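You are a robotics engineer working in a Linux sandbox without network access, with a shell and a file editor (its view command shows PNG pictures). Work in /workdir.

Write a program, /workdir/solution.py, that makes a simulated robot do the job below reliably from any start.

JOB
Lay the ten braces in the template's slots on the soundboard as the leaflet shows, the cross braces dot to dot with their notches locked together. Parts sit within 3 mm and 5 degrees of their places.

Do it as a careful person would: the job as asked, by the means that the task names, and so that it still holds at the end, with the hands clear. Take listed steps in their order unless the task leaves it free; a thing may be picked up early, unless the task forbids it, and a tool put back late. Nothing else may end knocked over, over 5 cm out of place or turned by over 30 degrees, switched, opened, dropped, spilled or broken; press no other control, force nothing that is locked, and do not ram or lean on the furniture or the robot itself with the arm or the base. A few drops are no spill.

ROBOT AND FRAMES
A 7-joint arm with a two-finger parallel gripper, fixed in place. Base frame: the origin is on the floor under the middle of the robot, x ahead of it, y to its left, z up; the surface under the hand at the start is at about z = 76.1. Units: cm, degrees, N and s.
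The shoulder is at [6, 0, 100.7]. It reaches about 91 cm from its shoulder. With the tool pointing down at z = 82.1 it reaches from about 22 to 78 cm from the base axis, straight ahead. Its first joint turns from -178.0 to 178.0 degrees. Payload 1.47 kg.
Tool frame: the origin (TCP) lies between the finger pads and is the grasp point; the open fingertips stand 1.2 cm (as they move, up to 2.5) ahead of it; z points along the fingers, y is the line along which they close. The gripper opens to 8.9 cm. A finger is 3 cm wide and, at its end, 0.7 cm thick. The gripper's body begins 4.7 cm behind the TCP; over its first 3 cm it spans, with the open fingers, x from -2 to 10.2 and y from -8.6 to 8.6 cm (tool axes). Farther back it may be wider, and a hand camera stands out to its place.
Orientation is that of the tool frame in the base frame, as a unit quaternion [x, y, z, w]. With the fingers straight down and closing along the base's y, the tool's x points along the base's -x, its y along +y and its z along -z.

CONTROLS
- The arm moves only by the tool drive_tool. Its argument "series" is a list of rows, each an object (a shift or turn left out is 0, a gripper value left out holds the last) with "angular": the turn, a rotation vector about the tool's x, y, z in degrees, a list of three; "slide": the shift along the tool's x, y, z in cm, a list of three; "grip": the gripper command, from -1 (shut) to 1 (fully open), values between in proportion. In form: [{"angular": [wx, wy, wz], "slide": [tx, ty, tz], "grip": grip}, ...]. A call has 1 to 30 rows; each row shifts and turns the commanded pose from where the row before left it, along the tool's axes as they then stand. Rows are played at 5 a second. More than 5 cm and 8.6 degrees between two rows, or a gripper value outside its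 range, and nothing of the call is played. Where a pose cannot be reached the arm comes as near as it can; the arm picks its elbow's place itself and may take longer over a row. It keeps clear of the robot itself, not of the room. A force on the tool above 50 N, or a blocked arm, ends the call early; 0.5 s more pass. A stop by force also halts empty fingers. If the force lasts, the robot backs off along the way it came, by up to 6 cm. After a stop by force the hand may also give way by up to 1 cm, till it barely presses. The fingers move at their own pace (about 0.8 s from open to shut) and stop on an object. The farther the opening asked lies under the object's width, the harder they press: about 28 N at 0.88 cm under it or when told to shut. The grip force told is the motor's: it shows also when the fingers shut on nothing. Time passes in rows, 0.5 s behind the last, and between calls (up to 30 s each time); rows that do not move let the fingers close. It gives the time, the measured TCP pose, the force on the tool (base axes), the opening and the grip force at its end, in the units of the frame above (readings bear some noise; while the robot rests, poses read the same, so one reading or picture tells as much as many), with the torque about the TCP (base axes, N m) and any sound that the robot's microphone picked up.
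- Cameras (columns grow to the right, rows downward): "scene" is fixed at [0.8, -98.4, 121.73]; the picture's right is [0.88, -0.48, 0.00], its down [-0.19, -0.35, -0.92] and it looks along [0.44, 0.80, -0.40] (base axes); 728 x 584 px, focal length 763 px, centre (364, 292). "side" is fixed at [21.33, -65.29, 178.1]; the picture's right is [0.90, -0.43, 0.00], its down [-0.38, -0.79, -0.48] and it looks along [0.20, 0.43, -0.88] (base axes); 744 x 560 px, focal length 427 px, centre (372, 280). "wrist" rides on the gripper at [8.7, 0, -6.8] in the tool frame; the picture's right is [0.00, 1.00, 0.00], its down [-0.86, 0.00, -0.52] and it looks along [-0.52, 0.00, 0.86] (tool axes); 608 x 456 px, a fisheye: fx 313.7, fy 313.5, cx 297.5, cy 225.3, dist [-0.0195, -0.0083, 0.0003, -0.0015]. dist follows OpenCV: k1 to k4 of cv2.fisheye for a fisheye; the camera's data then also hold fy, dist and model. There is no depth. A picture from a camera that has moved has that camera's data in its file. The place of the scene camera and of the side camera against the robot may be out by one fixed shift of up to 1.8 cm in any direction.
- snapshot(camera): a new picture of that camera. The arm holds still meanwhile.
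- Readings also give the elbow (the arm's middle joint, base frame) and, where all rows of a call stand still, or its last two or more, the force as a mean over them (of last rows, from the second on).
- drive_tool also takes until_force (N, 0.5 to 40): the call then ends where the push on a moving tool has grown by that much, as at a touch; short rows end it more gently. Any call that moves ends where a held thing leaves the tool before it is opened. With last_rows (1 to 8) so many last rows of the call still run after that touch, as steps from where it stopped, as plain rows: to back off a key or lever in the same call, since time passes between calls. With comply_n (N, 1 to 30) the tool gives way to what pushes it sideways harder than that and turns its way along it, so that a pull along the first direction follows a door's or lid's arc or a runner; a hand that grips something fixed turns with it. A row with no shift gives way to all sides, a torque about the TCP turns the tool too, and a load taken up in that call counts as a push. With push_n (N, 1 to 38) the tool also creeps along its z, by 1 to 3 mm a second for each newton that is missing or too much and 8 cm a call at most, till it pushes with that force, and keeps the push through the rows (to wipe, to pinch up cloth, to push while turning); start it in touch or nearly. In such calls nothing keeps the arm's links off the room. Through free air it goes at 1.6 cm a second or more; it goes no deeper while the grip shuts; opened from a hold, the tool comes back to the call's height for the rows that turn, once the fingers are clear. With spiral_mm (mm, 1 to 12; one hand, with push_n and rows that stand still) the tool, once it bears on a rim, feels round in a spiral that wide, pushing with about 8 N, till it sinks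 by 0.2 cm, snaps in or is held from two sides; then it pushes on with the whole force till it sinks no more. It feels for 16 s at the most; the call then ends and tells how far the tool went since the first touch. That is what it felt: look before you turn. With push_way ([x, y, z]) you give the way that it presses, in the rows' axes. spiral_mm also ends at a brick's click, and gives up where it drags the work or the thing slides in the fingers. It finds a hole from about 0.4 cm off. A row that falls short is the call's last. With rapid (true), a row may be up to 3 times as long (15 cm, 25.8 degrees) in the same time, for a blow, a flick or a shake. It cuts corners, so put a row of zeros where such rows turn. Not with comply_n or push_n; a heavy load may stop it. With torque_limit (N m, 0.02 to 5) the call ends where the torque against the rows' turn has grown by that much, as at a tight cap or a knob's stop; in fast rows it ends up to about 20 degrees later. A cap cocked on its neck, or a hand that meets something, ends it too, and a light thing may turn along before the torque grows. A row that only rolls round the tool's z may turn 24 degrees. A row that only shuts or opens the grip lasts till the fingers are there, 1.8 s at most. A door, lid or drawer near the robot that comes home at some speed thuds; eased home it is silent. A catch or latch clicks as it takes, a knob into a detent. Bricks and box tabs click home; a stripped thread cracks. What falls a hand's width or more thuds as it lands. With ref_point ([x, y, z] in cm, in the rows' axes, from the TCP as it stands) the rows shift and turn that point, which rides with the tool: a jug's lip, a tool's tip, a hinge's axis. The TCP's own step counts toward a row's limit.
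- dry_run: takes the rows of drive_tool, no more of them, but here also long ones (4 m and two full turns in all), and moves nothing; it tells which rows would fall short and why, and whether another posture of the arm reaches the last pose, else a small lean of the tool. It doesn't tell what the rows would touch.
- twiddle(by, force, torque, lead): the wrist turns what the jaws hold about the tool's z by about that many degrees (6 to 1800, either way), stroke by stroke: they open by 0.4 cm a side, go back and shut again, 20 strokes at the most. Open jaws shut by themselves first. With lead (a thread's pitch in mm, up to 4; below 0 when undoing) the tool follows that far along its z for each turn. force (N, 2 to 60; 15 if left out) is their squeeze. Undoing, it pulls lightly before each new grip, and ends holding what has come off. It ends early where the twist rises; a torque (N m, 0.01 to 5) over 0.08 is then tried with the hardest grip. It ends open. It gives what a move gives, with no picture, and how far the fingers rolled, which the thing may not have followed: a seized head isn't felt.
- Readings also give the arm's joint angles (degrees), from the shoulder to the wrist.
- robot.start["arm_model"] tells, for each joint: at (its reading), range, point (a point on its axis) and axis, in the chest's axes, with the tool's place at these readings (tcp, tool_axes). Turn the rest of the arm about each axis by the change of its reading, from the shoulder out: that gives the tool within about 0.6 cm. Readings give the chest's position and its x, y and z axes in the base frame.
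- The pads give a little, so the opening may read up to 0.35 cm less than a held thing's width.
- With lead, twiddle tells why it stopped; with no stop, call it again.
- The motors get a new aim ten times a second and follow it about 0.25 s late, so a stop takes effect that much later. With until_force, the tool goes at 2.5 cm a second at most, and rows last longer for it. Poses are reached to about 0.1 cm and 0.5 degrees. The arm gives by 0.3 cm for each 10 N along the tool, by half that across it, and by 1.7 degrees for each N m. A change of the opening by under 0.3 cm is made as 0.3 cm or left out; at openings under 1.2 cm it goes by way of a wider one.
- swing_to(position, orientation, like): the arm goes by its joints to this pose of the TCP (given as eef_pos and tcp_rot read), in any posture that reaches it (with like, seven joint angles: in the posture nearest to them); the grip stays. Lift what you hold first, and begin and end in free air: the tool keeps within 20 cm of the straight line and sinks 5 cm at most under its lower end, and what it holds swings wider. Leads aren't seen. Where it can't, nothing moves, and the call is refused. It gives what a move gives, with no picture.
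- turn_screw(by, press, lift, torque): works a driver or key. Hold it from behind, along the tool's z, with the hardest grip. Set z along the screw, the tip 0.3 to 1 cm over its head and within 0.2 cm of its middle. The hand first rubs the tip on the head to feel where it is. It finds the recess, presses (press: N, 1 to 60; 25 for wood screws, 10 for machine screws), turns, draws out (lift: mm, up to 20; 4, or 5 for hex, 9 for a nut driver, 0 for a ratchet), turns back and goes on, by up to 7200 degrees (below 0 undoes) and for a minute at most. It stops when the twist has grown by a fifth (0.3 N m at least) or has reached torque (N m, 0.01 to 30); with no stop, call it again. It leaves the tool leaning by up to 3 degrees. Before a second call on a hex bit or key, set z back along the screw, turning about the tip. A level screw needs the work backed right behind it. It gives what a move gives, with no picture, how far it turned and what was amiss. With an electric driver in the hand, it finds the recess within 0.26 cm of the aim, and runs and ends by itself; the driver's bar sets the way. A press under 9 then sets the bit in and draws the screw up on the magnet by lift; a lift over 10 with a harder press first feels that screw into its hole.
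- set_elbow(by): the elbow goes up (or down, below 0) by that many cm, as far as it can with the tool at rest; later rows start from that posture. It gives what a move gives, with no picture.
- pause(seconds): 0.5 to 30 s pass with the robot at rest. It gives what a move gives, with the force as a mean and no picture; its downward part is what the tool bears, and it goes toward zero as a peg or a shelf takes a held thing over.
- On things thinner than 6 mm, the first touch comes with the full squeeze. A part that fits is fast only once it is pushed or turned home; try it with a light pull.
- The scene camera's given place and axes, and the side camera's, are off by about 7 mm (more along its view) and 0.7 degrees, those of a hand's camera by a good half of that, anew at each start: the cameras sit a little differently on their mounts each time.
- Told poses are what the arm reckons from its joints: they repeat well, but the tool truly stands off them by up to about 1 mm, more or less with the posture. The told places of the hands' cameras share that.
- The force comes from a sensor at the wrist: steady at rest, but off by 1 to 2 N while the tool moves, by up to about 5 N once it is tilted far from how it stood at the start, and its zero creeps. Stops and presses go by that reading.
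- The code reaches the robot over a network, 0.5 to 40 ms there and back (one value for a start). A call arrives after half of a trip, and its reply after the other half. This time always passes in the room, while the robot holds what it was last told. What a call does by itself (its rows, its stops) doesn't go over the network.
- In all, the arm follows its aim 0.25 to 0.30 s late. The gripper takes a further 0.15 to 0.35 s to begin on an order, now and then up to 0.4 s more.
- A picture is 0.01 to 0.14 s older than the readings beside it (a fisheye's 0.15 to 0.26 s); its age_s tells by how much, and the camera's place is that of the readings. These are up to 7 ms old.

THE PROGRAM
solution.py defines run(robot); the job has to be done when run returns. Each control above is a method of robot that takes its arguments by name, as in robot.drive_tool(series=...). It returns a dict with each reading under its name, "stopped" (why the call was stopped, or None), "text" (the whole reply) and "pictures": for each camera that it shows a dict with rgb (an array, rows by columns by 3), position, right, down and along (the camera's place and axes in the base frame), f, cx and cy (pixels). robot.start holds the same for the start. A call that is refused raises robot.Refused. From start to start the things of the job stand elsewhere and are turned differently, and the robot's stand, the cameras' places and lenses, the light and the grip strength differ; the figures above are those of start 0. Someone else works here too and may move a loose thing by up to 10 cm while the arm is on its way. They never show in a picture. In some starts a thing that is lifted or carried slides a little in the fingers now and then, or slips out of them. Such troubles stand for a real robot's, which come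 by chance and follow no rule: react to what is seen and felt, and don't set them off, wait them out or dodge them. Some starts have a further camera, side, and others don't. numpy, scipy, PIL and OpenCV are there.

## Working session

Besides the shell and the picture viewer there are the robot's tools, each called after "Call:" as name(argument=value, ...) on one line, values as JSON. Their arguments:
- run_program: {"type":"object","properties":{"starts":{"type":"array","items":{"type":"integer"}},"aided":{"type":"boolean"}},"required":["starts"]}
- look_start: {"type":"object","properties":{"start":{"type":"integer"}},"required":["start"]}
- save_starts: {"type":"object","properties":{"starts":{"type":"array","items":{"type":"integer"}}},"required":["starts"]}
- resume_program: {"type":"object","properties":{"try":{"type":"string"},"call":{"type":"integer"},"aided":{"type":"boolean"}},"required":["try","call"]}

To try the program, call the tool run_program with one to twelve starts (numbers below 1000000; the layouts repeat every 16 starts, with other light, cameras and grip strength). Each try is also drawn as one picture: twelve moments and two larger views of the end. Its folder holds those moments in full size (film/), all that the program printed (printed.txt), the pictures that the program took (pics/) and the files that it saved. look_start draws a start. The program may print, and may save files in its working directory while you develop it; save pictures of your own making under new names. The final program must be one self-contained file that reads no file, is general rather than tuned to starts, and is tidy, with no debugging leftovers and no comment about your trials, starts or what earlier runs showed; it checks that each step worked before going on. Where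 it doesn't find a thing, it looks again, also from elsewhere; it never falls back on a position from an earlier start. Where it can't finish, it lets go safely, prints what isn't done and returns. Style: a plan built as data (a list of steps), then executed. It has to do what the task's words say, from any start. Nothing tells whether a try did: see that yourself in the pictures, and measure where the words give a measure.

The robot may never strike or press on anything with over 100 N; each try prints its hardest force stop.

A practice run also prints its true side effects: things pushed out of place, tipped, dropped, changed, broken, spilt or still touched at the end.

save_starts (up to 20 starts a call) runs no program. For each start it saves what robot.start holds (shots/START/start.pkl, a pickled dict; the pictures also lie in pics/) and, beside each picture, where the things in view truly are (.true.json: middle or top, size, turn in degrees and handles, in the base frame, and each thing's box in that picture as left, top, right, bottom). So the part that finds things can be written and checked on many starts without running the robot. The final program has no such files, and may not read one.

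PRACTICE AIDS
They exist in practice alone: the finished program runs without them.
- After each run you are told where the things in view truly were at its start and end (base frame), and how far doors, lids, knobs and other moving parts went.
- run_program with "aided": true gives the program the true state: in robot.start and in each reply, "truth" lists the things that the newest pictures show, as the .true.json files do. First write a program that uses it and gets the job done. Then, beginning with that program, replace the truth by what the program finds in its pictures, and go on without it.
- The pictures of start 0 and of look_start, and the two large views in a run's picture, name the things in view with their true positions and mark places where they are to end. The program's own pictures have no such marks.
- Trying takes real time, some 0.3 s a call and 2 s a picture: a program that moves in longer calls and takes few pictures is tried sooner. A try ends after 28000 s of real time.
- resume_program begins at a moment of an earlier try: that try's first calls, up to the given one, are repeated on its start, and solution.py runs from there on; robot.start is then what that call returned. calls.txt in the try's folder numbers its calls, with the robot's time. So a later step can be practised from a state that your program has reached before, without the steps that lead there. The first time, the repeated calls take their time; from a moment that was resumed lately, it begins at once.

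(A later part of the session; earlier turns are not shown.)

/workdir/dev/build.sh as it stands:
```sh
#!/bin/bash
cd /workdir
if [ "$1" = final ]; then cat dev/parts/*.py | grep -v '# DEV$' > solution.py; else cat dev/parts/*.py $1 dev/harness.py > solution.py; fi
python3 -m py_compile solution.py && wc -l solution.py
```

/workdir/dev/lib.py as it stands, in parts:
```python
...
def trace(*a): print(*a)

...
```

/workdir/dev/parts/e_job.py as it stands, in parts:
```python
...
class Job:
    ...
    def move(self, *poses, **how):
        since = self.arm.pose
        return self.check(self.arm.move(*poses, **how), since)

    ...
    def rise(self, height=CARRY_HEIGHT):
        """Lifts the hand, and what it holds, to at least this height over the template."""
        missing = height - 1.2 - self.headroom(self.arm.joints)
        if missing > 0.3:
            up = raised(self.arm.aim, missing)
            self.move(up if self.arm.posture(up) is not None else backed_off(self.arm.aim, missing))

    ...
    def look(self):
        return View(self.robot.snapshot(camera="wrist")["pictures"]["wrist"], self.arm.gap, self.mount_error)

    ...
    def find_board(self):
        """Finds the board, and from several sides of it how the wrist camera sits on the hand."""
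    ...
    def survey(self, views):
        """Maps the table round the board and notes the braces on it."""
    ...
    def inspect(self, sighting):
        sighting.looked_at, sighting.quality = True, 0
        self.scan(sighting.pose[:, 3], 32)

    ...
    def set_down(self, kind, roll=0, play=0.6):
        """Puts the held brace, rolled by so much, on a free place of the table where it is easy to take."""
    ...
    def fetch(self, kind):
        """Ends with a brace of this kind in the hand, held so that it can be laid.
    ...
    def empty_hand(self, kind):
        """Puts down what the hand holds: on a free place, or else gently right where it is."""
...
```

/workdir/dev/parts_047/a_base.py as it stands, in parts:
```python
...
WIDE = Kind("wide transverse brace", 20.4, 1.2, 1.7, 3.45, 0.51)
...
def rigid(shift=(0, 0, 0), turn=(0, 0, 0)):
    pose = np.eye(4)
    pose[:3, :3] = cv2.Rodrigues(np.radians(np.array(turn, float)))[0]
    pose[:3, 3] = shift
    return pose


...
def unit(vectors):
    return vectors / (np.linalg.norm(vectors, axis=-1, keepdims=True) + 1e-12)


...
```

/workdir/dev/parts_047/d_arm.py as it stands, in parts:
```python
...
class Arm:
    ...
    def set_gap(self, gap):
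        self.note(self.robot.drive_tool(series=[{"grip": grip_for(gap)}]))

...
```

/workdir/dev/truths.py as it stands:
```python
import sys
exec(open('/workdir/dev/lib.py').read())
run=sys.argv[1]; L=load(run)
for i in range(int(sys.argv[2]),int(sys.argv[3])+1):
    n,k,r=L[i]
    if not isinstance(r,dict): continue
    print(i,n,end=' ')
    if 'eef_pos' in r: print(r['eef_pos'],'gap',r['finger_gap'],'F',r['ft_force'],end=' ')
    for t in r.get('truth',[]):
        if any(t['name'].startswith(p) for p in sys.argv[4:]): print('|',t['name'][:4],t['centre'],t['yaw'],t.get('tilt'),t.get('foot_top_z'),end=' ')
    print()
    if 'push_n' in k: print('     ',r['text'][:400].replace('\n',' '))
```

```bash
cd /workdir; for s in 5 6 11; do echo "#### $s"; awk '/DROPPED (narrow|wide|short)/{p=1} p' runs/048_start$s/trace.txt | grep -v "sightings [0-9] $\|board seen\|verify\|push on\|hover\|same\|REFUSED\|force on the tool changed" | sed 's/  */ /g' | cut -c1-190 | awk '/===== finger/{skip=1} /DROPPED narrow|DROPPED wide/{skip=0} !skip' | head -75; done
```

```text
#### 5
[72|19] DROPPED short tone bar 75.55580983617342 0.0
[72|19] TROUBLE Trouble('it slipped out of the fingers') 
[85|23] ===== short tone bar 134.2
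[88|24] sightings 7 (61.4,-61.1,62 L14.3) (67.6,-49.8,102 L14.4)
[88|24] grasp 8.31 False [ 2.522 0. -4.417 0. 18. 0. ] [ -0. -28.158 -177.784] [-42.576 77.581 0. 32.913 -17.273 48.958 87.146]
[92|25] identify short tone bar False [ 62.089 -61.462 74.217] 62.1 {back:1.00 front:1.00 side:1.00 taper:1.00}
[97|25] pull 12 0.29762563166499945 [-0.884 0.468 0. ] [-47. 80. -0.6 36.4 0.3 27.6 0.3]
[100|25] pulled [-0.047 0.017 -0.335 0.2 0.079 -0.11 ] [0.0, -0.6, 0.3]
[100|25] TROUBLE Trouble('it was hard to get at, and has been drawn nearer') 
[114|29] ===== short tone bar 209.8
[117|30] sightings 7 (53.6,-53.9,-161 L14.3) (41.5,-47.2,72 L4.9)
[117|30] grasp 0.61 True [ 0. 0. -3.22 0. 0. 0. ] [ 0. 9.42 -179.753] [-47.855 60.105 0. 58.89 -2.822 55.505 -65.663]
[121|31] identify short tone bar False [ 53.823 -54.512 74.218] -160.95 {back:1.00 front:1.00 side:1.00 taper:1.00}
[121|31] grasp 0.13 True [ 0. 0. -2.731 -0. -0. -180. ] [-8.113 -0. 0. ] [-47.583 58.08 0. 63.946 -4.151 50.591 -64.215]
[124|32] identify short tone bar False [ 53.804 -54.531 74.219] -161.04 {back:1.00 front:1.00 side:1.00 taper:1.00}
[127|32] closed None 1.48 [ 0.025 -0.005 0.022 -0.131 -0.081 -0.221] [-0.2, -0.6, 0.4]
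[136|32] up 1.48 [ -0.098 -68.593 21.407] [-83.5 49.5 -4. 94.8 81. 126.3 -52.4]
[138|33] turned 1 0.6
[143|34] set down [ 32.824 -45.182 73.892] 92.61447287766671
[147|34] set [ 0.034 -0.033 -0.528 -0.162 -0.004 -0.14 ]
[149|34] grasp 0.06 True [ 0. 0. -3.22 0. 0. 0. ] [ -0. -0. -180.] [-59.301 27.203 0. 115.581 0.004 37.214 28.074]
[154|35] identify short tone bar True [ 32.84 -45.255 73.893] 92.49 {back:1.00 front:1.00 side:1.00}
[154|35] grasp 0.06 True [ 0. 0. -3.22 0. 0. 0. ] [ -0. -0. -180.] [-59.327 27.306 0. 115.408 0.004 37.285 28.175]
[157|36] identify short tone bar True [ 32.836 -45.293 73.894] 92.58 {back:1.00 front:0.00 side:1.00}
[159|36] closed None 0.64 [-0.003 -0.004 -0.026 0.083 -0.079 -0.015] [0.0, -0.4, 0.5]
[160|37] held [ 0.028 -0.026 0. -0. -0. -0.133] {front:1.00 side:1.00}
[169|39] slid [-0.049 -0.027 0.012 0. -0.818 0.113] {front:1.00 side:1.00}
[171|40] slid [-0.062 -0.033 -0.099 0. -0.879 0.11 ] {front:1.00 side:1.00}
[173|41] slid [-0.058 -0.03 -0.061 0. -0.869 0.112] {front:1.00 side:1.00}
[175|42] slid [-0.053 -0.029 -0.021 0. -0.895 0.113] {front:1.00 side:1.00}
[176|42] DOWN short tone bar 0 [-0.005 0.026 0.381 0.339 0.516 0.058] [0.2, -0.4, 1.4]
[177|42] STOPPED drive_tool stopped in row 2: it sank and bears again, or is held from two sides; the commanded pose is now the measured one
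[178|42] spiral [ 0.037 0.04 -0.058 0.112 -0.023 -0.414] [1.8, -1.9, 0.0]
[179|42] centred [0.084 0.119] -0.05 [2.3, -1.5, 0.8]
[183|43] seated short tone bar [-0.134 0.016 0.02 -0.59 0. -0.107] {back:1.00 front:1.00 side:1.00}
[327|79] DROPPED narrow transverse brace 78.10889642031822 0.0
[327|79] TROUBLE Trouble('it slipped out of the fingers') 
[340|83] ===== narrow transverse brace 589.8
[343|84] sightings 2 (70.3,-48.6,104 L14.8c)
[346|85] sightings 2 (70.2,-48.6,104 L14.8c)
[346|85] grasp 2.76 True [ 2.093 0. -3.602 0. 6. 0. ] [ -0. -28.158 -177.784] [-38.934 72.553 0. 39.615 13.263 52.736 31.284]
[350|86] identify narrow transverse brace False [ 70.914 -48.58 74.342] 103.73 {back:1.00 front:0.00 side:1.00 taper:0.46}
[350|86] identify narrow transverse brace True [ 70.283 -48.763 73.892] 103.77 {back:1.00 front:0.00 side:0.73}
[350|86] identify red-dotted cross brace False [ 71.003 -55.684 74.292] 100.38 {front:1.00 side:0.29 taper:0.32}
[350|86] identify red-dotted cross brace False [ 72.61 -55.344 74.292] 103.79 {front:1.00 side:0.46 taper:0.47}
[350|86] identify red-dotted cross brace True [ 68.469 -41.444 73.892] 104.26 {back:1.00 dot:0.00 front:0.00 side:0.43}
[350|86] identify red-dotted cross brace True [ 71.892 -55.332 73.892] 103.37 {dot:0.19 front:1.00 side:0.64}
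[350|86] identify red-dotted cross brace True [ 68.46 -41.447 73.892] -75.61 {back:0.00 dot:0.19 front:1.00 side:0.37}
[350|86] identify red-dotted cross brace True [ 71.89 -55.332 73.892] -76.56 {back:1.00 side:0.70}
[369|92] sightings 2 (70.2,-49.1,104 L15.0)
[387|98] sightings 1 (40.9,24.0,-3 L29.3b) (42.0,18.1,-172 L29.3r)
[396|101] TROUBLE Trouble('it was not found, or could not be taken') 
[408|105] ===== narrow transverse brace 684.8
[408|105] grasp 2.76 True [ 2.093 0. -3.602 0. 6. 0. ] [ -0. -28.158 -177.784] [-39.295 74.873 0. 35.331 13.008 54.699 31.569]
[412|106] identify narrow transverse brace False [ 70.896 -48.562 74.342] 103.83 {back:1.00 front:0.00 side:1.00 taper:0.38}
[412|106] identify narrow transverse brace True [ 70.257 -48.737 73.892] 103.95 {back:1.00 front:0.00 side:0.73}
[412|106] identify short tone bar False [ 70.986 -48.56 74.217] 103.91 {back:1.00 front:0.25 side:1.00 taper:0.57}
[412|106] identify short tone bar True [ 70.402 -48.71 73.892] 104.05 {back:1.00 front:0.00 side:0.68}
[416|107] sightings 2 (70.3,-48.6,104 L14.8c)
[416|107] grasp 2.76 True [ 2.093 0. -3.602 0. 6. 0. ] [ -0. -28.158 -177.784] [-38.937 72.712 0. 39.32 13.257 52.882 31.258]
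[420|108] identify narrow transverse brace False [ 70.906 -48.579 74.342] 103.84 {back:1.00 front:0.00 side:1.00 taper:0.54}
[420|108] identify narrow transverse brace True [ 70.273 -48.758 73.892] 103.9 {back:1.00 front:0.00 side:0.74}
[420|108] identify red-dotted cross brace False [ 71.003 -55.686 74.292] 100.42 {front:1.00 side:0.26 taper:0.32}
[420|108] identify red-dotted cross brace False [ 72.608 -55.345 74.292] 103.83 {front:1.00 side:0.46 taper:0.42}
[420|108] identify red-dotted cross brace True [ 68.441 -41.443 73.892] 104.42 {back:1.00 dot:0.00 front:0.00 side:0.43}
[420|108] identify red-dotted cross brace True [ 71.888 -55.335 73.892] 103.44 {dot:0.19 front:1.00 side:0.64}
[420|108] identify red-dotted cross brace True [ 68.43 -41.446 73.892] -75.43 {back:0.00 dot:0.19 front:1.00 side:0.38}
[420|108] identify red-dotted cross brace True [ 71.893 -55.336 73.892] -76.45 {back:1.00 side:0.70}
[439|114] sightings 2 (70.2,-49.1,104 L14.9)
[457|120] sightings 1 (41.0,24.0,-3 L29.3b) (42.1,18.1,-172 L29.4r)
[466|123] TROUBLE Trouble('it was not found, or could not be taken') 
[478|127] ===== narrow transverse brace 783.1
[478|127] grasp 2.76 True [ 2.093 0. -3.602 0. 6. 0. ] [ -0. -28.158 -177.784] [-39.296 74.908 0. 35.264 13.024 54.746 31.5 ]
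[482|128] identify narrow transverse brace False [ 70.912 -48.552 74.342] 103.67 {back:1.00 front:0.00 side:1.00 taper:0.38}
[482|128] identify narrow transverse brace True [ 70.276 -48.746 73.892] 103.65 {back:1.00 front:0.00 side:0.74}
#### 6
[85|20] DROPPED short tone bar 69.97063669854663 0.64
[85|20] TROUBLE Trouble('experiment: still held') 
[85|20] set down [72.925 -1.552 73.944] 21.125551982355827
[89|20] set [ 0.004 0.059 0.04 -0.155 0.204 -0.089]
[105|24] ===== short tone bar 168.9
[105|24] grasp 0.04 True [ 0. 0. -3.22 0. 0. 0. ] [0. 0. 0.] [ -1.316 52.684 0. 70.788 0.004 56.531 -22.454]
[109|25] identify short tone bar True [72.935 -1.572 73.945] 21.29 {back:1.00 front:1.00 side:1.00}
[109|25] grasp 0.05 True [ 0. 0. -3.22 0. 0. 0. ] [ 0. 0. -0.] [ -1.333 52.708 0. 70.744 0.004 56.551 -22.636]
[112|26] identify short tone bar True [72.936 -1.587 73.945] 21.27 {back:1.00 front:1.00 side:1.00}
[114|26] closed None 0.64 [-0.001 0.013 -0.035 -0.134 0.092 0.071] [-0.1, 0.2, 0.3]
[115|27] held [-0.064 -0.023 0. -0. -0. -0.12 ] {front:1.00 side:1.00}
[125|29] DOWN short tone bar 0 [ 0.093 -0.023 -0.029 0.413 -0.003 -0.281] [-0.1, 0.2, 0.8]
[129|30] seated short tone bar [ 0.047 -0.017 0.009 0.385 0. -0.283] {back:1.00 front:1.00 side:1.00}
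[243|58] DROPPED wide transverse brace 76.36363663419914 0.0
[243|58] TROUBLE Trouble('it slipped out of the fingers') 
[256|62] ===== wide transverse brace 407.5
[259|63] sightings 3 (78.5,31.9,46 L20.6)
[259|63] grasp 3.85 True [-2.889 0. -3.685 0. -6. 0. ] [ -0. -18.815 -179.014] [ 25.571 71.47 0. 39.172 -10.489 59.876 163.544]
[263|64] identify wide transverse brace False [79.134 31.375 74.544] 45.83 {front:1.00 side:1.00 taper:1.00}
[263|64] grasp 6.55 False [ 2.062 0. -3.35 0. 12. 0. ] [ 0. -0. -0.] [ 21.748 74.89 0. 33.967 5.611 60.282 -26.407]
[268|65] identify wide transverse brace False [79.044 31.168 74.546] 45.87 {back:1.00 side:1.00 taper:1.00}
[272|65] closed None 1.71 [-0.009 0.005 -0.08 0.032 -0.014 0.07 ] [0.3, 0.2, 0.1]
[274|65] set down [69.297 22.595 73.944] 45.81192704662645
[278|65] set [ 0.086 0.004 0.006 -0.093 0.041 -0.111]
[280|65] grasp 0.05 True [-1.2 0. -3.22 0. 0. 0. ] [ 0. 0. -0.] [ 20.101 56.155 0. 64.501 0.004 59.346 -25.723]
[285|66] identify wide transverse brace False [70.055 22.084 74.545] 45.76 {back:1.00 front:1.00 side:1.00 taper:1.00}
[285|66] grasp 0.02 True [ 0. 0. -2.832 0. 0. 0. ] [14. -0. 0.] [ 23.527 49.398 0. 79.098 -17.677 47.5 -10.707]
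[288|67] identify wide transverse brace False [70.005 22.127 74.547] 45.72 {back:1.00 front:1.00 side:0.59 taper:1.00}
[292|67] closed None 1.79 [ 0.004 0.003 -0.132 -0.161 -0.122 0.07 ] [0.3, -0.3, 0.5]
[294|67] set down [54.292 13.817 73.944] 15.626722815033931
[299|67] set [ 0.005 -0.371 -0.415 0.033 0.019 -0.057]
[306|68] sightings 2 (54.6,14.7,-164 L19.6c) (70.0,14.6,-139 L14.2)
[309|69] sightings 3 (54.1,14.6,-163 L20.5)
[309|69] grasp 0.0 True [-1.2 0. -3.22 0. 0. 0. ] [ -0. -0. -180.] [ 16.908 25.45 0. 118.303 0.003 36.25 0.353]
[313|70] identify wide transverse brace False [54.328 13.793 74.545] -163.59 {back:1.00 front:1.00 side:1.00 taper:1.00}
[313|70] grasp 0.05 True [ 0. 0. -2.832 -0. -0. -180. ] [-14. 0. 0.] [ 21.808 25.241 0. 119.219 -22.46 39.079 23.348]
[316|71] identify wide transverse brace False [54.341 13.777 74.547] -163.64 {back:1.00 front:1.00 side:1.00 taper:1.00}
[320|71] closed None 1.79 [-0.048 -0.032 -0.12 0.056 0.096 -0.08 ] [0.2, -0.2, 0.3]
[322|71] set down [54.121 14.782 73.944] -163.5348810191757
[327|71] set [ 0.033 -0.298 -0.449 -0.054 0.186 -0.013]
[334|72] sightings 3 (53.9,15.4,-163 L20.6)
[334|72] grasp 0.0 True [-1.2 0. -3.22 0. 0. 0. ] [ -0. -0. -180.] [ 17.796 25.604 0. 118.048 0.003 36.351 0.656]
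[338|73] identify wide transverse brace False [54.217 14.594 74.545] -162.99 {back:1.00 front:1.00 side:1.00 taper:1.00}
[338|73] grasp 0.05 True [ 0. 0. -2.832 -0. -0. -180. ] [-14. -0. 0.] [ 22.722 25.456 0. 118.852 -22.342 39.288 23.518]
[341|74] identify wide transverse brace False [54.243 14.589 74.547] -163.07 {back:1.00 front:1.00 side:1.00 taper:1.00}
[345|74] closed None 1.79 [-0.064 -0.037 -0.132 -0.047 0.011 -0.094] [0.3, -0.5, 0.6]
[347|74] set down [54.011 15.561 73.944] -162.97427324980828
[352|74] set [-0.003 -0.408 -0.399 -0.094 -0.141 -0.077]
[359|75] sightings 3 (53.7,16.2,-163 L20.5)
[359|75] grasp 0.0 True [-1.2 0. -3.22 0. 0. 0. ] [ -0. -0. -180.] [ 18.782 25.604 0. 118.048 0.003 36.351 1.509]
[363|76] identify wide transverse brace False [53.965 15.477 74.545] -162.87 {back:1.00 front:1.00 side:1.00 taper:1.00}
[363|76] grasp 0.05 True [ 0. 0. -2.832 -0. -0. -180. ] [-14. -0. 0.] [ 23.784 25.626 0. 118.523 -22.123 39.645 24.233]
[366|77] identify wide transverse brace False [53.997 15.462 74.547] -162.92 {back:1.00 front:1.00 side:1.00 taper:1.00}
[370|77] closed None 1.76 [-0.012 -0.065 -0.16 0.178 0.009 0.053] [0.3, -0.5, 0.3]
[372|77] set down [56.689 16.398 73.944] -162.8587632161539
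[377|77] set [ 0.014 -0.308 -0.404 0.008 0.127 0.186]
[384|78] sightings 3 (56.4,17.1,-163 L20.5)
[384|78] grasp 0.0 True [-1.2 0. -3.22 0. 0. 0. ] [ -0. -0. -180.] [ 18.701 29.903 0. 110.85 0.004 39.25 1.57 ]
[388|79] identify wide transverse brace False [56.722 16.292 74.545] -163.04 {back:1.00 front:1.00 side:1.00 taper:1.00}
[388|79] grasp 0.05 True [ 0. 0. -2.832 -0. -0. -180. ] [-14. -0. 0.] [ 23.595 29.824 0. 111.572 -20.957 42.199 22.663]
[391|80] identify wide transverse brace False [56.724 16.282 74.547] -163.12 {back:1.00 front:1.00 side:1.00 taper:1.00}
[395|80] closed None 1.79 [-0.001 -0.048 -0.124 0.082 -0.073 -0.152] [0.6, -0.3, 0.6]
[397|80] set down [56.474 14.249 73.944] -162.9859306860555
[402|80] set [ 0.029 -0.33 -0.444 0.018 -0.095 0.015]
[409|81] sightings 3 (56.2,15.0,-162 L20.6)
[409|81] grasp 0.0 True [-1.2 0. -3.22 0. 0. 0. ] [ -0. -0. -180.] [ 16.633 28.618 0. 113.018 0.003 38.367 -0.994]
[413|82] identify wide transverse brace False [56.503 14.206 74.545] -162.52 {back:1.00 front:1.00 side:1.00 taper:1.00}
[413|82] grasp 0.04 True [ 0. 0. -2.832 -0. -0. -180. ] [-14. -0. -0.] [ 21.475 28.226 0. 114.375 -21.819 40.486 21.045]
[416|83] identify wide transverse brace False [56.544 14.192 74.547] -162.57 {back:1.00 front:0.40 side:1.00 taper:1.00}
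[420|83] closed None 1.79 [ 0.02 -0.034 -0.131 0.045 0.091 -0.176] [0.3, -0.4, 0.5]
[422|83] set down [56.26 15.194 73.944] -162.37921343976828
[427|83] set [ 0.03 -0.329 -0.437 0.145 -0.039 -0.135]
[434|84] sightings 3 (55.9,16.0,-163 L20.5)
[434|84] grasp 0.0 True [-1.2 0. -3.22 0. 0. 0. ] [ -0. -0. -180.] [ 17.751 28.65 0. 112.963 0.003 38.389 0.362]
[438|85] identify wide transverse brace False [56.221 15.191 74.545] -162.72 {back:1.00 front:1.00 side:1.00 taper:1.00}
#### 11
[185|50] DROPPED wide transverse brace 73.07444012785867 0.0
[185|50] TROUBLE Trouble('it slipped out of the fingers') 
[198|54] ===== wide transverse brace 290.3
[201|55] sightings 3 (77.6,28.4,55 L21.0)
[201|55] grasp 1.8 True [-2.889 0. -3.685 0. -6. 0. ] [ 0. -0. -180.] [ 19.187 74.134 0. 32.746 3.828 68.33 142.449]
[205|56] identify wide transverse brace True [77.594 28.554 73.857] 55.39 {back:1.00 front:0.00 side:1.00}
[205|56] identify long tone bar True [77.473 27.837 73.857] 55.33 {back:1.00 front:0.00 side:0.50}
[205|56] identify long tone bar True [79.19 30.323 73.857] 55.35 {back:0.00 foot:0.00 front:1.00 side:0.50}
[209|57] sightings 3 (77.5,28.4,55 L21.0)
[209|57] grasp 1.8 True [-0.691 0. -3.309 0. 6. 0. ] [12. 0. 0.] [ 23.947 74.284 0. 34.563 -8.077 59.956 -28.735]
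[213|58] identify wide transverse brace True [77.701 28.51 73.857] 55.43 {back:0.00 front:1.00 side:0.75}
[213|58] identify long tone bar False [76.331 27.119 74.182] 55.19 {back:1.00 front:0.00 side:0.64 taper:0.38}
[213|58] identify long tone bar False [77.324 26.413 74.182] 55.41 {back:1.00 front:0.00 side:0.64 taper:0.38}
[213|58] identify long tone bar False [77.807 29.253 74.182] 55.31 {back:0.00 front:1.00 side:0.64 taper:0.32}
[213|58] identify long tone bar False [78.797 28.554 74.182] 55.4 {back:0.25 front:1.00 side:0.64 taper:0.35}
[213|58] identify long tone bar True [76.787 26.567 73.857] 55.54 {back:1.00 front:0.00 side:0.71}
[213|58] identify long tone bar True [78.378 28.878 73.857] 55.35 {back:0.00 front:1.00 side:0.71}
[217|59] sightings 3 (77.5,28.4,55 L21.0)
[226|62] sightings 3 (79.4,5.6,-142 L14.3)
[235|65] sightings 4 (12.5,76.5,45 L2.8c)
[238|66] sightings 2 (10.1,64.7,63 L29.1r) (-0.4,72.3,22 L29.1b)
[259|73] sightings 3 (-0.6,72.1,23 L29.2b)
[265|75] fallen [71.703 19.743 75.377] [83.485 36.882 75.3 ]
[265|75] grasp 5.78 False [ 0.497 0. -3.017 0. 12. 0. ] [ 0. -0. -0.] [ 19.247 72.951 0. 35.968 7.889 61.764 -39.408]
[272|75] closed None 1.2 [-0. -0.001 0.45 0.269 0.034 0.02 ] [0.4, 0.1, -0.9]
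[274|75] set down [65.464 28.211 73.857] 55.52947581360751
[278|75] set [ 0.261 0.032 -0.83 0.208 -0.079 0.05 ]
[280|75] grasp 0.06 True [-1.2 0. -3.22 0. 0. 0. ] [ 0. 0. -0.] [ 25.911 52.566 0. 71.191 0.01 56.251 -29.62 ]
[285|76] identify wide transverse brace True [65.592 28.285 73.857] 55.45 {back:0.00 front:1.00 side:1.00}
[285|76] identify long tone bar False [66.023 27.719 74.182] 55.5 {back:0.00 front:0.25 side:0.64 taper:0.32}
[285|76] identify long tone bar True [65.104 28.103 73.857] 55.45 {back:0.00 front:0.00 side:0.50}
[289|77] sightings 3 (65.5,28.3,55 L21.0)
[289|77] grasp 0.06 True [-1.2 0. -3.22 0. 0. 0. ] [0. 0. 0.] [ 25.923 52.731 0. 70.892 0.01 56.385 -29.557]
[293|78] identify wide transverse brace True [65.561 28.276 73.857] 55.47 {back:0.00 front:1.00 side:0.97}
[293|78] identify long tone bar False [63.92 27.028 74.182] 55.43 {back:1.00 front:0.00 side:0.64 taper:0.32}
[293|78] identify long tone bar False [65.02 26.311 74.182] 55.46 {back:1.00 front:0.00 side:0.64 taper:0.32}
[293|78] identify long tone bar True [64.085 26.663 73.857] 55.46 {back:1.00 front:0.00 side:0.50}
[293|78] identify long tone bar True [65.698 29.005 73.857] 55.46 {back:0.00 front:1.00 side:0.50}
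[297|79] sightings 3 (65.5,28.2,55 L21.0)
[309|83] sightings 4 (12.2,76.3,-137 L3.5c)
[312|84] sightings 3 (10.0,64.7,63 L29.2r)
[315|85] sightings 3 (79.4,5.6,-142 L14.3)
[318|86] sightings 4 (16.3,74.2,66 L6.6c)
[321|87] sightings 3 (10.0,64.7,63 L29.1r)
[348|96] fallen [59.629 19.615 75.224] [71.468 36.779 75.285]
[348|96] grasp 3.06 False [ 0. 0. -2.59 0. 0. 0. ] [0. 0. 0.] [ 25.324 50.067 0. 75.522 0.113 54.274 -30.144]
[355|96] closed None 1.2 [-0.001 0.055 0.555 -0.106 0.036 -0.133] [0.5, -0.6, -0.7]
[357|96] set down [59.608 22.234 73.857] 55.53861427178896
[362|96] set [ 0.018 -0.825 -0.994 0.128 0.182 -0.312]
[364|96] grasp 0.06 True [-1.2 0. -3.22 0. 0. 0. ] [0. 0. 0.] [ 23.178 37.316 0. 98.319 0.009 44.373 -32.366]
[369|97] identify wide transverse brace False [61.05 21.331 74.458] 55.65 {back:1.00 front:1.00 side:1.00 taper:1.00}
[369|97] grasp 0.02 True [ 0. 0. -2.832 0. 0. 0. ] [14. 0. -0.] [ 25.068 33.324 0. 108.075 -22.234 33.381 -12.493]
[372|98] identify wide transverse brace False [60.974 21.137 74.458] 55.77 {back:1.00 front:0.00 side:0.59 taper:1.00}
[376|98] closed None 1.8 [ 0.014 0.053 -0.191 0.126 -0.082 0.155] [1.3, -0.2, -1.1]
[378|98] set down [60.159 21.737 73.857] 55.603286470577864
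[383|98] set [ 0.032 -0.379 -0.445 0.164 0.26 0.16 ]
[390|99] sightings 3 (59.7,22.4,56 L20.6)
[390|99] grasp 0.07 True [-1.2 0. -3.22 0. 0. 0. ] [0. 0. 0.] [ 23.277 37.523 0. 97.959 0.009 44.527 -32.61 ]
[394|100] identify wide transverse brace False [60.356 21.93 74.458] 55.84 {back:1.00 front:1.00 side:1.00 taper:1.00}
[394|100] grasp 0.02 True [ 0. 0. -2.832 0. 0. 0. ] [14. -0. -0.] [ 25.897 32.768 0. 108.985 -22.497 33.205 -11.581]
[397|101] identify wide transverse brace False [60.392 21.911 74.46 ] 55.76 {back:1.00 front:1.00 side:0.59 taper:1.00}
[401|101] closed None 1.8 [ 0.097 -0.009 -0.214 -0.228 -0.107 -0.117] [1.0, -0.4, -1.2]
[403|101] set down [59.531 19.404 73.857] 55.84996711914588
[408|101] set [ 0.075 -0.342 -0.445 -0.109 0.015 0.006]
[415|102] sightings 3 (58.9,19.8,56 L20.6)
[415|102] grasp 0.07 True [-1.2 0. -3.22 0. 0. 0. ] [0. 0. 0.] [ 21.227 34.803 0. 102.682 0.009 42.522 -34.486]
[419|103] identify wide transverse brace False [59.639 19.364 74.458] 55.69 {back:1.00 front:1.00 side:1.00 taper:1.00}
[419|103] grasp 0.02 True [ 0. 0. -2.832 0. 0. 0. ] [14. 0. 0.] [ 23.57 30.217 0. 113.469 -23.497 30.909 -12.449]
[422|104] identify wide transverse brace False [59.684 19.331 74.46 ] 55.56 {back:1.00 front:1.00 side:0.59 taper:1.00}
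[426|104] closed None 1.8 [ 0.037 -0.035 -0.221 -0.135 -0.047 0.043] [1.4, -0.3, -0.4]
[428|104] set down [58.852 19.866 73.857] 55.60251172432039
[433|104] set [ 0.056 -0.334 -0.468 -0.141 0.075 0.116]
[440|105] sightings 3 (58.3,20.3,57 L20.6)
[440|105] grasp 0.07 True [-1.2 0. -3.22 0. 0. 0. ] [0. 0. 0.] [ 21.882 34.142 0. 103.824 0.009 42.042 -34.842]
[444|106] identify wide transverse brace False [59.014 19.812 74.458] 56.65 {back:1.00 front:1.00 side:1.00 taper:1.00}
```

```bash
cd /workdir && python3 dev/truths.py 048_start6 316 334 wide | cut -c1-150; python3 dev/truths.py 048_start6 441 480 wide | cut -c1-150; cat dev/x_wide.py; grep -c "set down" runs/048_start11/trace.txt; awk -F'[][|]' '$2>=440' runs/048_start11/trace.txt | grep "closed\|set " | cut -c1-140 | head -20
```

```text
316 snapshot | wide [54.0, 14.5, 74.6] -164.0 90 [74.0, 75.2] 
317 drive_tool [53.77, 15.64, 79.07] gap 2.16 F [0.3, -0.3, 0.7] | wide [54.0, 14.5, 74.6] -164.0 90 [74.0, 75.2] 
318 drive_tool [53.92, 15.14, 76.82] gap 2.16 F [0.0, -0.5, 1.0] | wide [54.0, 14.5, 74.6] -164.0 90 [74.0, 75.2] 
319 drive_tool [53.95, 15.13, 77.03] gap 2.16 F [0.4, -0.3, 0.4] | wide [54.0, 14.5, 74.6] -164.0 90 [74.0, 75.2] 
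320 drive_tool [53.87, 15.21, 77.02] gap 1.79 F [0.2, -0.2, 0.3] | wide [54.0, 14.6, 74.6] -164.0 90 [74.0, 75.2] 
321 drive_tool [53.88, 15.43, 77.97] gap 1.79 F [0.5, -0.5, 0.2] | wide [54.0, 14.9, 75.6] -164.0 90 [75.0, 76.2] 
322 drive_tool [53.87, 15.45, 81.93] gap 1.79 F [0.3, -0.5, 0.4] | wide [54.0, 14.9, 79.5] -164.0 90 [78.9, 80.1] 
323 drive_tool [52.29, 12.7, 86.16] gap 1.79 F [0.1, 0.0, 0.3] | wide [51.8, 13.0, 83.8] -164.0 67 [81.2, 86.3] 
324 drive_tool [54.56, 13.3, 84.29] gap 1.79 F [0.2, 0.1, 0.2] | wide [54.1, 14.7, 82.4] -164.0 38 [81.3, 83.4] 
325 pause [54.57, 13.3, 84.29] gap 1.79 F [0.3, -0.2, 0.1] | wide [54.1, 14.7, 82.4] -164.0 38 [81.3, 83.4] 
326 drive_tool [54.48, 13.31, 78.39] gap 1.79 F [0.1, 0.0, 0.1] | wide [54.0, 14.7, 76.5] -164.0 38 [75.4, 77.5] 
327 drive_tool [54.55, 13.28, 76.91] gap 1.79 F [0.0, -0.3, 0.9] | wide [54.1, 14.7, 75.0] -164.0 38 [74.0, 76.0] 
328 drive_tool [54.54, 13.26, 76.93] gap 1.96 F [-0.2, -0.6, 1.2] | wide [53.9, 15.3, 74.6] -163.0 90 [74.0, 75.2] 
329 drive_tool [55.0, 11.73, 77.63] gap 1.96 F [0.0, 0.0, 0.3] | wide [53.9, 15.3, 74.6] -163.0 90 [74.0, 75.2] 
330 drive_tool [54.99, 11.75, 80.9] gap 1.96 F [0.1, -0.2, 0.4] | wide [53.9, 15.3, 74.6] -163.0 90 [74.0, 75.2] 
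331 swing_to [50.79, 13.59, 95.78] gap 1.96 F [0.3, -0.6, 0.3] | wide [53.9, 15.3, 74.6] -163.0 90 [74.0, 75.2] 
332 pause [50.75, 13.61, 95.79] gap 1.96 F [0.3, -0.5, 0.5] | wide [53.9, 15.3, 74.6] -163.0 90 [74.0, 75.2] 
333 drive_tool [50.74, 13.6, 95.78] gap 8.88 F [0.3, -0.3, 0.6] | wide [53.9, 15.3, 74.6] -163.0 90 [74.0, 75.2] 
334 snapshot | wide [53.9, 15.3, 74.6] -163.0 90 [74.0, 75.2] 
441 snapshot | wide [55.9, 15.9, 74.6] -163.0 90 [74.0, 75.2] 
442 drive_tool [55.58, 17.09, 79.04] gap 2.21 F [0.2, -0.6, 0.7] | wide [55.9, 15.9, 74.6] -163.0 90 [74.0, 75.2] 
443 drive_tool [55.79, 16.54, 76.85] gap 2.21 F [0.6, -0.5, 0.9] | wide [55.9, 15.9, 74.6] -163.0 90 [74.0, 75.2] 
444 drive_tool [55.79, 16.55, 77.05] gap 2.21 F [0.1, -0.5, 0.5] | wide [55.9, 15.9, 74.6] -163.0 90 [74.0, 75.2] 
445 drive_tool [55.79, 16.54, 77.04] gap 1.79 F [0.2, -0.4, 0.7] | wide [55.9, 16.0, 74.6] -163.0 90 [74.0, 75.2] 
446 drive_tool [55.69, 16.82, 78.03] gap 1.79 F [0.4, -0.7, 0.4] | wide [55.8, 16.2, 75.6] -163.0 90 [75.0, 76.2] 
447 drive_tool [55.7, 16.87, 81.83] gap 1.79 F [0.4, -0.6, 0.5] | wide [55.8, 16.2, 79.4] -163.0 90 [78.8, 80.0] 
448 drive_tool [54.1, 14.21, 86.0] gap 1.79 F [0.4, -0.4, 0.5] | wide [53.5, 14.5, 83.6] -164.0 66 [81.1, 86.1] 
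449 drive_tool [56.4, 14.72, 84.22] gap 1.79 F [0.2, -0.4, 0.4] | wide [55.9, 16.2, 82.3] -163.0 37 [81.2, 83.3] 
450 pause [56.4, 14.72, 84.22] gap 1.79 F [0.2, -0.4, 0.5] | wide [55.9, 16.2, 82.3] -163.0 37 [81.2, 83.3] 
451 drive_tool [56.34, 14.75, 78.31] gap 1.79 F [0.3, -0.3, 0.4] | wide [55.8, 16.2, 76.4] -163.0 37 [75.3, 77.4] 
452 drive_tool [56.37, 14.77, 76.92] gap 1.79 F [0.6, -0.5, 1.0] | wide [55.8, 16.2, 75.0] -163.0 38 [74.0, 76.0] 
453 drive_tool [56.37, 14.75, 76.93] gap 1.96 F [0.1, -0.7, 0.8] | wide [55.6, 16.9, 74.6] -162.0 90 [74.0, 75.2] 
454 drive_tool [56.84, 13.24, 77.57] gap 1.96 F [0.3, -0.2, 0.6] | wide [55.6, 16.9, 74.6] -162.0 90 [74.0, 75.2] 
455 drive_tool [56.82, 13.18, 80.95] gap 1.96 F [0.1, -0.1, 0.8] | wide [55.6, 16.9, 74.6] -162.0 90 [74.0, 75.2] 
456 swing_to [52.63, 14.88, 95.75] gap 1.96 F [0.3, -0.4, 1.1] | wide [55.6, 16.9, 74.6] -162.0 90 [74.0, 75.2] 
457 pause [52.66, 14.91, 95.77] gap 1.96 F [0.3, -0.3, 0.9] | wide [55.6, 16.9, 74.6] -162.0 90 [74.0, 75.2] 
458 drive_tool [52.66, 14.9, 95.76] gap 8.88 F [0.2, -0.4, 0.9] | wide [55.6, 16.9, 74.6] -162.0 90 [74.0, 75.2] 
459 snapshot | wide [55.6, 16.9, 74.6] -162.0 90 [74.0, 75.2] 
460 swing_to [56.84, 17.35, 87.18] gap 8.88 F [1.0, -0.5, 0.5] | wide [55.6, 16.9, 74.6] -162.0 90 [74.0, 75.2] 
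461 pause [56.74, 17.37, 87.17] gap 8.88 F [0.4, -0.4, 0.7] | wide [55.6, 16.9, 74.6] -162.0 90 [74.0, 75.2] 
462 drive_tool [56.74, 17.37, 87.17] gap 3.84 F [0.2, -0.6, 0.7] | wide [55.6, 16.9, 74.6] -162.0 90 [74.0, 75.2] 
463 snapshot | wide [55.6, 16.9, 74.6] -162.0 90 [74.0, 75.2] 
464 drive_tool [56.74, 17.37, 87.17] gap 2.16 F [0.5, -0.5, 0.6] | wide [55.6, 16.9, 74.6] -162.0 90 [74.0, 75.2] 
465 drive_tool [55.28, 18.19, 79.3] gap 2.16 F [0.3, -0.6, 0.7] | wide [55.6, 16.9, 74.6] -162.0 90 [74.0, 75.2] 
466 snapshot | wide [55.6, 16.9, 74.6] -162.0 90 [74.0, 75.2] 
467 drive_tool [55.33, 18.13, 79.11] gap 2.16 F [0.1, -0.6, 0.6] | wide [55.6, 16.9, 74.6] -162.0 90 [74.0, 75.2] 
468 drive_tool [55.5, 17.58, 76.84] gap 2.16 F [0.3, -0.8, 0.9] | wide [55.6, 16.9, 74.6] -162.0 90 [74.0, 75.2] 
469 drive_tool [55.43, 17.67, 77.08] gap 2.16 F [0.4, -0.8, 0.7] | wide [55.6, 16.9, 74.6] -162.0 90 [74.0, 75.2] 
470 drive_tool [55.5, 17.59, 77.08] gap 1.76 F [0.4, -1.0, 1.2] | wide [55.6, 17.0, 74.6] -162.0 89 [74.0, 75.2] 
471 drive_tool [55.35, 17.91, 78.01] gap 1.76 F [0.1, -0.6, 0.5] | wide [55.4, 17.3, 75.5] -162.0 89 [74.9, 76.2] 
472 drive_tool [55.37, 17.9, 81.85] gap 1.76 F [0.3, -0.8, 0.4] | wide [55.5, 17.3, 79.4] -162.0 89 [78.8, 80.0] 
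473 drive_tool [53.92, 13.63, 86.11] gap 1.76 F [0.2, -0.5, 0.4] | wide [53.3, 13.9, 83.7] -163.0 66 [81.0, 86.3] 
474 drive_tool [56.09, 12.73, 84.27] gap 1.76 F [0.0, -0.3, 0.5] | wide [55.5, 14.2, 82.3] -162.0 37 [81.2, 83.3] 
475 pause [56.09, 12.74, 84.28] gap 1.76 F [0.0, -0.3, 0.7] | wide [55.5, 14.2, 82.3] -162.0 37 [81.2, 83.4] 
476 drive_tool [56.1, 12.8, 78.4] gap 1.76 F [0.1, -0.5, 0.3] | wide [55.5, 14.3, 76.4] -162.0 38 [75.4, 77.5] 
477 drive_tool [56.1, 12.81, 76.97] gap 1.76 F [0.0, -0.4, 1.1] | wide [55.5, 14.3, 75.0] -162.0 38 [74.0, 76.0] 
478 drive_tool [56.01, 12.85, 76.93] gap 1.96 F [0.3, -0.2, 0.9] | wide [55.3, 14.9, 74.6] -160.0 90 [74.0, 75.2] 
479 drive_tool [56.55, 11.21, 77.66] gap 1.96 F [0.1, -0.4, 0.4] | wide [55.3, 14.9, 74.6] -160.0 90 [74.0, 75.2] 
480 drive_tool [56.58, 11.2, 80.87] gap 1.96 F [0.0, -0.6, 0.6] | wide [55.3, 14.9, 74.6] -160.0 90 [74.0, 75.2] 

VARIANTS = [(38, 0, 0.15, 0), (38, 0, 0.3, 0), (33, 0, 0.3, 0), (42, 0, 0.15, 0), (33, 0, 0.15, 0), (42, 0, 0.3, 0)]
_state = {"n": 0, "raising": False}
def tilt_of(reading):
    T = [t for t in reading.get('truth', []) if t['name'] == WIDE.name]
    return T and T[0]['tilt']
_let_go = Job.let_go
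def x_let_go(self):
    if not _state["raising"]:
        return _let_go(self)
    roll, lift, play, moving = v = VARIANTS[_state["n"] % len(VARIANTS)]
    _state["n"] += 1
    self.held = None
    self.look()
    if lift: self.move(raised(self.arm.aim, lift))
    t0 = tilt_of(self.arm.reading)
    back = -self.arm.aim[:3, 2]
    way = unit(back * (1, 1, 0.3))
    if moving:
        s = (self.arm.aim[:3, :3].T @ way * 0.25).tolist()
        self.arm.note(self.robot.drive_tool(series=[{"slide": s, "grip": grip_for(self.arm.gap + play)}] + [{"slide": s}] * 8 + STILL))
        self.arm.aim = self.arm.pose
        t1 = None
    else:
        self.arm.set_gap(self.arm.gap + play)
        t1 = tilt_of(self.arm.reading)
        self.move(rigid(2.2 * way) @ self.arm.aim, step=0.4)
    t2 = tilt_of(self.arm.reading)
    self.rise(6)
    trace("RESULT", v, t0, t1, t2, tilt_of(self.arm.reading), self.arm.gap)
    if _state["n"] >= 6: raise SystemExit
Job.let_go = x_let_go
def x_stand_up(self, kind, top_side):
    _state["raising"] = True
    try: self.set_down(kind, -top_side * VARIANTS[_state["n"] % len(VARIANTS)][0])
    finally: _state["raising"] = False
Job.stand_up = x_stand_up
def run(robot):
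    job = Job(robot)
    job.survey(job.find_board())
    try:
        for k in range(10):
            try:
                job.fetch(WIDE)
                job.set_down(WIDE, (44, -44)[k % 2]); job.rise(6)
                job.inspect(job.sightings[-1])
            except Trouble as t:
                trace("TROUBLE", t); job.empty_hand(WIDE)
    except SystemExit: pass
9
[451|107] closed None 1.8 [ 0.014 -0.033 -0.212  0.172  0.023 -0.349] [1.4, -0.3, -0.7]
[453|107] set down [58.111 17.18  73.857] 57.04755137090414
[458|107] set [ 0.027 -0.359 -0.421  0.116 -0.064 -0.18 ]
[488|114] closed None 1.8 [ 0.005 -0.012 -0.228  0.119 -0.024  0.127] [1.4, -0.4, -0.8]
[490|114] set down [57.355 17.749 73.857] 57.313921968991664
[495|114] set [ 0.01  -0.309 -0.428  0.183 -0.045 -0.085]
[513|117] closed None 1.8 [ 0.     0.014 -0.167 -0.085  0.001  0.096] [1.4, -0.2, -1.0]
[515|117] set down [56.693 15.398 73.857] 56.29619979743582
[520|117] set [ 0.041 -0.391 -0.44   0.066  0.061 -0.162]
[536|120] closed None 1.2 [ 0.021 -0.003 -0.061  0.047  0.155  0.017] [0.8, -0.8, -0.3]
[561|127] closed None 0.92 [ 0.013  0.009 -0.048 -0.047  0.058  0.275] [0.9, -0.9, -0.3]
[566|128] set down [73.118  5.762 73.857] 38.85696148389705
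[570|128] set [ 0.061  0.101 -0.005  0.402  0.097  0.03 ]
[595|134] closed None 0.89 [ 0.006 -0.009 -0.032  0.038 -0.108  0.05 ] [0.4, -0.9, 0.0]
```

```bash
cd /workdir && grep -l "RESULT (38" runs/*/trace.txt; grep -h -B8 "RESULT (" $(grep -l "RESULT (38" runs/*/trace.txt) | grep "RESULT\|set \[\|closed" | sed 's/  */ /g' | cut -c1-120 | head -70; echo; for f in runs/0{3,4}*/trace.txt; do n=$(grep -c "closed None 1\.\(7[4-9]\|8\)" $f); [ $n -gt 0 ] && echo $f $n; done
```

```text
runs/036_start32/trace.txt
runs/036_start35/trace.txt
runs/036_start38/trace.txt
runs/036_start41/trace.txt
[56|13] closed None 1.8 [ 0.036 -0.043 -0.204 0.205 0.078 -0.245] [0.3, 0.3, 0.2]
[63|13] set [ 0.057 0.347 -0.405 0.03 0.061 -0.045]
[67|14] RESULT (38, 0, 0.15, 0) 38 90 90 90 1.97
[82|17] closed None 1.8 [ 0.015 -0.048 -0.203 -0.2 0.075 -0.241] [0.3, 0.4, 0.3]
[89|17] set [-0.011 0.336 -0.403 0.121 0.102 -0.036]
[93|18] RESULT (38, 0, 0.3, 0) 38 90 90 90 2.07
[108|21] closed None 1.8 [ 0.02 -0.017 -0.179 0.093 -0.114 -0.171] [0.3, 0.5, 0.1]
[115|21] set [ 0.049 0.252 -0.519 0.13 -0.198 0.097]
[119|22] RESULT (33, 0, 0.3, 0) 43 90 90 90 2.07
[134|25] closed None 1.77 [ 0.034 0.003 -0.205 0.024 -0.276 0.071] [0.0, 0.4, 0.3]
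[141|25] set [ 0.021 0.448 -0.461 0.22 -0.115 -0.165]
[145|26] RESULT (42, 0, 0.15, 0) 41 90 90 90 1.9
[177|32] closed None 1.77 [ 0.024 -0.004 -0.247 -0.041 -0.1 0.065] [-0.2, -0.4, 0.0]
[184|32] set [ 0.021 -0.185 -0.482 -0.084 0.065 0.054]
[188|33] RESULT (33, 0, 0.15, 0) 43 90 90 90 1.97
[203|36] closed None 1.8 [ 0.022 -0.006 -0.175 0.08 0.04 0.063] [-0.3, -0.4, -0.1]
[210|36] set [ 0.019 -0.394 -0.416 -0.129 -0.108 0.061]
[214|37] RESULT (42, 0, 0.3, 0) 34 90 90 90 2.07
[56|13] closed None 1.8 [-0.002 0.049 -0.184 -0.02 0.112 -0.184] [0.1, -0.1, -0.1]
[63|13] set [ 0.063 0.369 -0.387 -0.039 0.097 0.033]
[67|14] RESULT (38, 0, 0.15, 0) 38 47 0 0 1.96
[127|24] set [ 0.062 0.053 -0.011 0.027 0.111 -0.111]
[141|26] closed None 1.8 [-0.011 -0.045 -0.184 -0.074 -0.052 -0.025] [0.1, -0.1, -0.2]
[148|26] set [ 0.017 -0.383 -0.388 0.082 0.15 0.061]
[152|27] RESULT (38, 0, 0.3, 0) 37 90 90 90 2.08
[167|30] closed None 1.8 [ 0.009 -0.002 -0.173 0.074 0.029 -0.073] [0.2, -0.1, -0.2]
[174|30] set [ 0.053 -0.185 -0.51 0.105 0.009 0.01 ]
[178|31] RESULT (33, 0, 0.3, 0) 43 55 0 0 2.08
[234|41] closed None 1.8 [-0.005 0.037 -0.193 -0.151 0.015 -0.05 ] [0.3, -0.3, -0.2]
[241|41] set [-0.022 0.376 -0.394 0.013 0.21 -0.022]
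[245|42] RESULT (42, 0, 0.15, 0) 34 46 0 0 1.96
[284|49] closed None 1.8 [ 0.059 0.022 -0.198 0.106 0.051 -0.103] [0.1, 0.1, -0.2]
[291|49] set [ 0.03 0.167 -0.514 0.09 -0.082 0.08 ]
[295|50] RESULT (33, 0, 0.15, 0) 43 90 90 90 1.96
[310|53] closed None 1.8 [-0.033 0.004 -0.194 0.241 0.151 -0.065] [0.3, -0.1, -0.4]
[317|53] set [-0.018 0.378 -0.417 -0.067 -0.072 0.015]
[321|54] RESULT (42, 0, 0.3, 0) 34 50 0 0 2.08
[57|13] closed None 1.81 [ 0.015 -0.003 -0.117 0.059 0.078 -0.012] [0.1, 0.1, 0.2]
[64|13] set [ 0.033 -0.406 -0.361 -0.049 0.078 -0.237]
[68|14] RESULT (38, 0, 0.15, 0) 38 49 0 0 1.97
[126|24] closed None 1.81 [ 0.045 -0.022 -0.121 -0.128 0.012 -0.248] [0.0, -0.3, -0.2]
[133|24] set [ 0.024 0.348 -0.401 0.215 0.184 -0.163]
[137|25] RESULT (38, 0, 0.3, 0) 38 52 0 0 2.08
[195|35] closed None 1.81 [ 0.061 -0.046 -0.126 -0.015 -0.063 0.035] [0.0, 0.4, -0.6]
[202|35] set [-0.008 0.238 -0.478 -0.072 0.131 -0.105]
[206|36] RESULT (33, 0, 0.3, 0) 43 55 0 0 2.08
[264|46] closed None 1.81 [-0.006 0.039 -0.126 -0.148 -0.158 -0.163] [0.2, 0.1, -0.5]
[271|46] set [-0.066 0.39 -0.371 0.148 0.031 -0.058]
[275|47] RESULT (42, 0, 0.15, 0) 34 46 0 0 1.97
[314|54] closed None 1.81 [-0.005 -0.015 -0.12 0.155 0.098 -0.073] [-0.3, 0.3, 0.2]
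[321|54] set [ 0.051 -0.236 -0.486 -0.127 0.128 -0.071]
[325|55] RESULT (33, 0, 0.15, 0) 43 90 90 90 1.97
[340|58] closed None 1.81 [ 0.018 0.052 -0.124 0.019 -0.025 -0.017] [0.2, 0.3, 0.3]
[347|58] set [ 0.019 -0.389 -0.388 -0.171 0.106 0.091]
[351|59] RESULT (42, 0, 0.3, 0) 34 90 90 90 2.08
[56|13] closed None 1.8 [-0.056 0.028 -0.219 -0.085 0.09 -0.133] [0.0, 0.1, -0.3]
[63|13] set [ 0.095 0.346 -0.396 0.033 -0.025 0.015]
[67|14] RESULT (38, 0, 0.15, 0) 38 48 0 0 1.96
[106|21] closed None 1.8 [ 0.053 0.019 -0.218 0.113 -0.184 -0.235] [-0.3, 0.2, -0.3]
[113|21] set [-0.014 -0.391 -0.376 0.054 0.082 -0.265]
[117|22] RESULT (38, 0, 0.3, 0) 38 53 0 0 2.04
[156|29] closed None 1.76 [ 0.013 0.033 -0.252 0.013 0.01 -0.043] [-0.1, 0.3, -0.2]
[163|29] set [-0.009 0.217 -0.453 -0.138 -0.023 0.117]
[167|30] RESULT (33, 0, 0.3, 0) 43 54 0 0 2.04
[207|37] closed None 1.8 [ 0.032 0.028 -0.195 0.107 -0.171 -0.114] [-0.4, 0.4, -0.6]
[214|37] set [ 0.048 -0.382 -0.41 -0.148 0.02 0.126]
[218|38] RESULT (42, 0, 0.15, 0) 34 90 90 90 1.96

runs/032_start38/trace.txt 9
runs/033_start33/trace.txt 62
runs/033_start41/trace.txt 3
runs/033_start44/trace.txt 2
runs/033_start47/trace.txt 15
runs/034_start33/trace.txt 3
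runs/034_start41/trace.txt 30
runs/034_start44/trace.txt 12
runs/035_start35/trace.txt 6
runs/035_start38/trace.txt 7
runs/035_start41/trace.txt 6
runs/035_start44/trace.txt 6
runs/036_start32/trace.txt 7
runs/036_start35/trace.txt 7
runs/036_start38/trace.txt 6
runs/036_start41/trace.txt 4
runs/048_start11/trace.txt 6
runs/048_start6/trace.txt 9
```

```bash
cd /workdir && cat > dev/x_wide2.py <<'E'

VARIANTS = [(14, 0.05, 38), (19, 0.05, 42), (14, 0.05, 42), (19, 0.05, 38), (17, 0.05, 42), (22, 0.05, 42)]
_state = {"n": 0}
def _v(): return VARIANTS[_state["n"] % len(VARIANTS)]
def tilt_of(reading):
    T = [t for t in reading.get('truth', []) if t['name'] == WIDE.name]
    return T and (T[0]['tilt'], T[0]['foot_top_z'][0])
def lean_for(kind): return _v()[0] + 0.01
_grasp_at = grasp_at
def grasp_at(shape, *a):
    g = _grasp_at(shape, *a)
    if g.good and not shape.upright: g.rebound = _v()[1]
    return g
_let_go = Job.let_go
def x_let_go(self, play=0.6):
    if play != 0.15:
        return _let_go(self, play)
    self.held = None
    self.look()
    g0, t0 = self.arm.gap, tilt_of(self.arm.reading)
    self.arm.set_gap(self.arm.gap + play)
    t1 = tilt_of(self.arm.reading)
    back = -self.arm.aim[:3, 2]
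    self.move(rigid(1.8 * unit(back * (1, 1, 0.3))) @ self.arm.aim, step=0.5)
    t2 = tilt_of(self.arm.reading)
    self.rise(6)
    trace("RESULT", _v(), g0, t0, t1, t2, tilt_of(self.arm.reading), self.arm.gap)
    _state["n"] += 1
    if _state["n"] >= 12: raise SystemExit
Job.let_go = x_let_go
def x_stand_up(self, kind, top_side):
    self.set_down(kind, -top_side * _v()[2], play=0.15)
Job.stand_up = x_stand_up
def run(robot):
    job = Job(robot)
    job.survey(job.find_board())
    try:
        for k in range(16):
            try:
                job.fetch(WIDE)
                job.set_down(WIDE, (44, -44)[k % 2]); job.rise(6)
                job.inspect(job.sightings[-1])
            except Trouble as t:
                trace("TROUBLE", t); job.empty_hand(WIDE)
    except SystemExit: pass
E
dev/build.sh dev/x_wide2.py
```

```text
1938 solution.py
```

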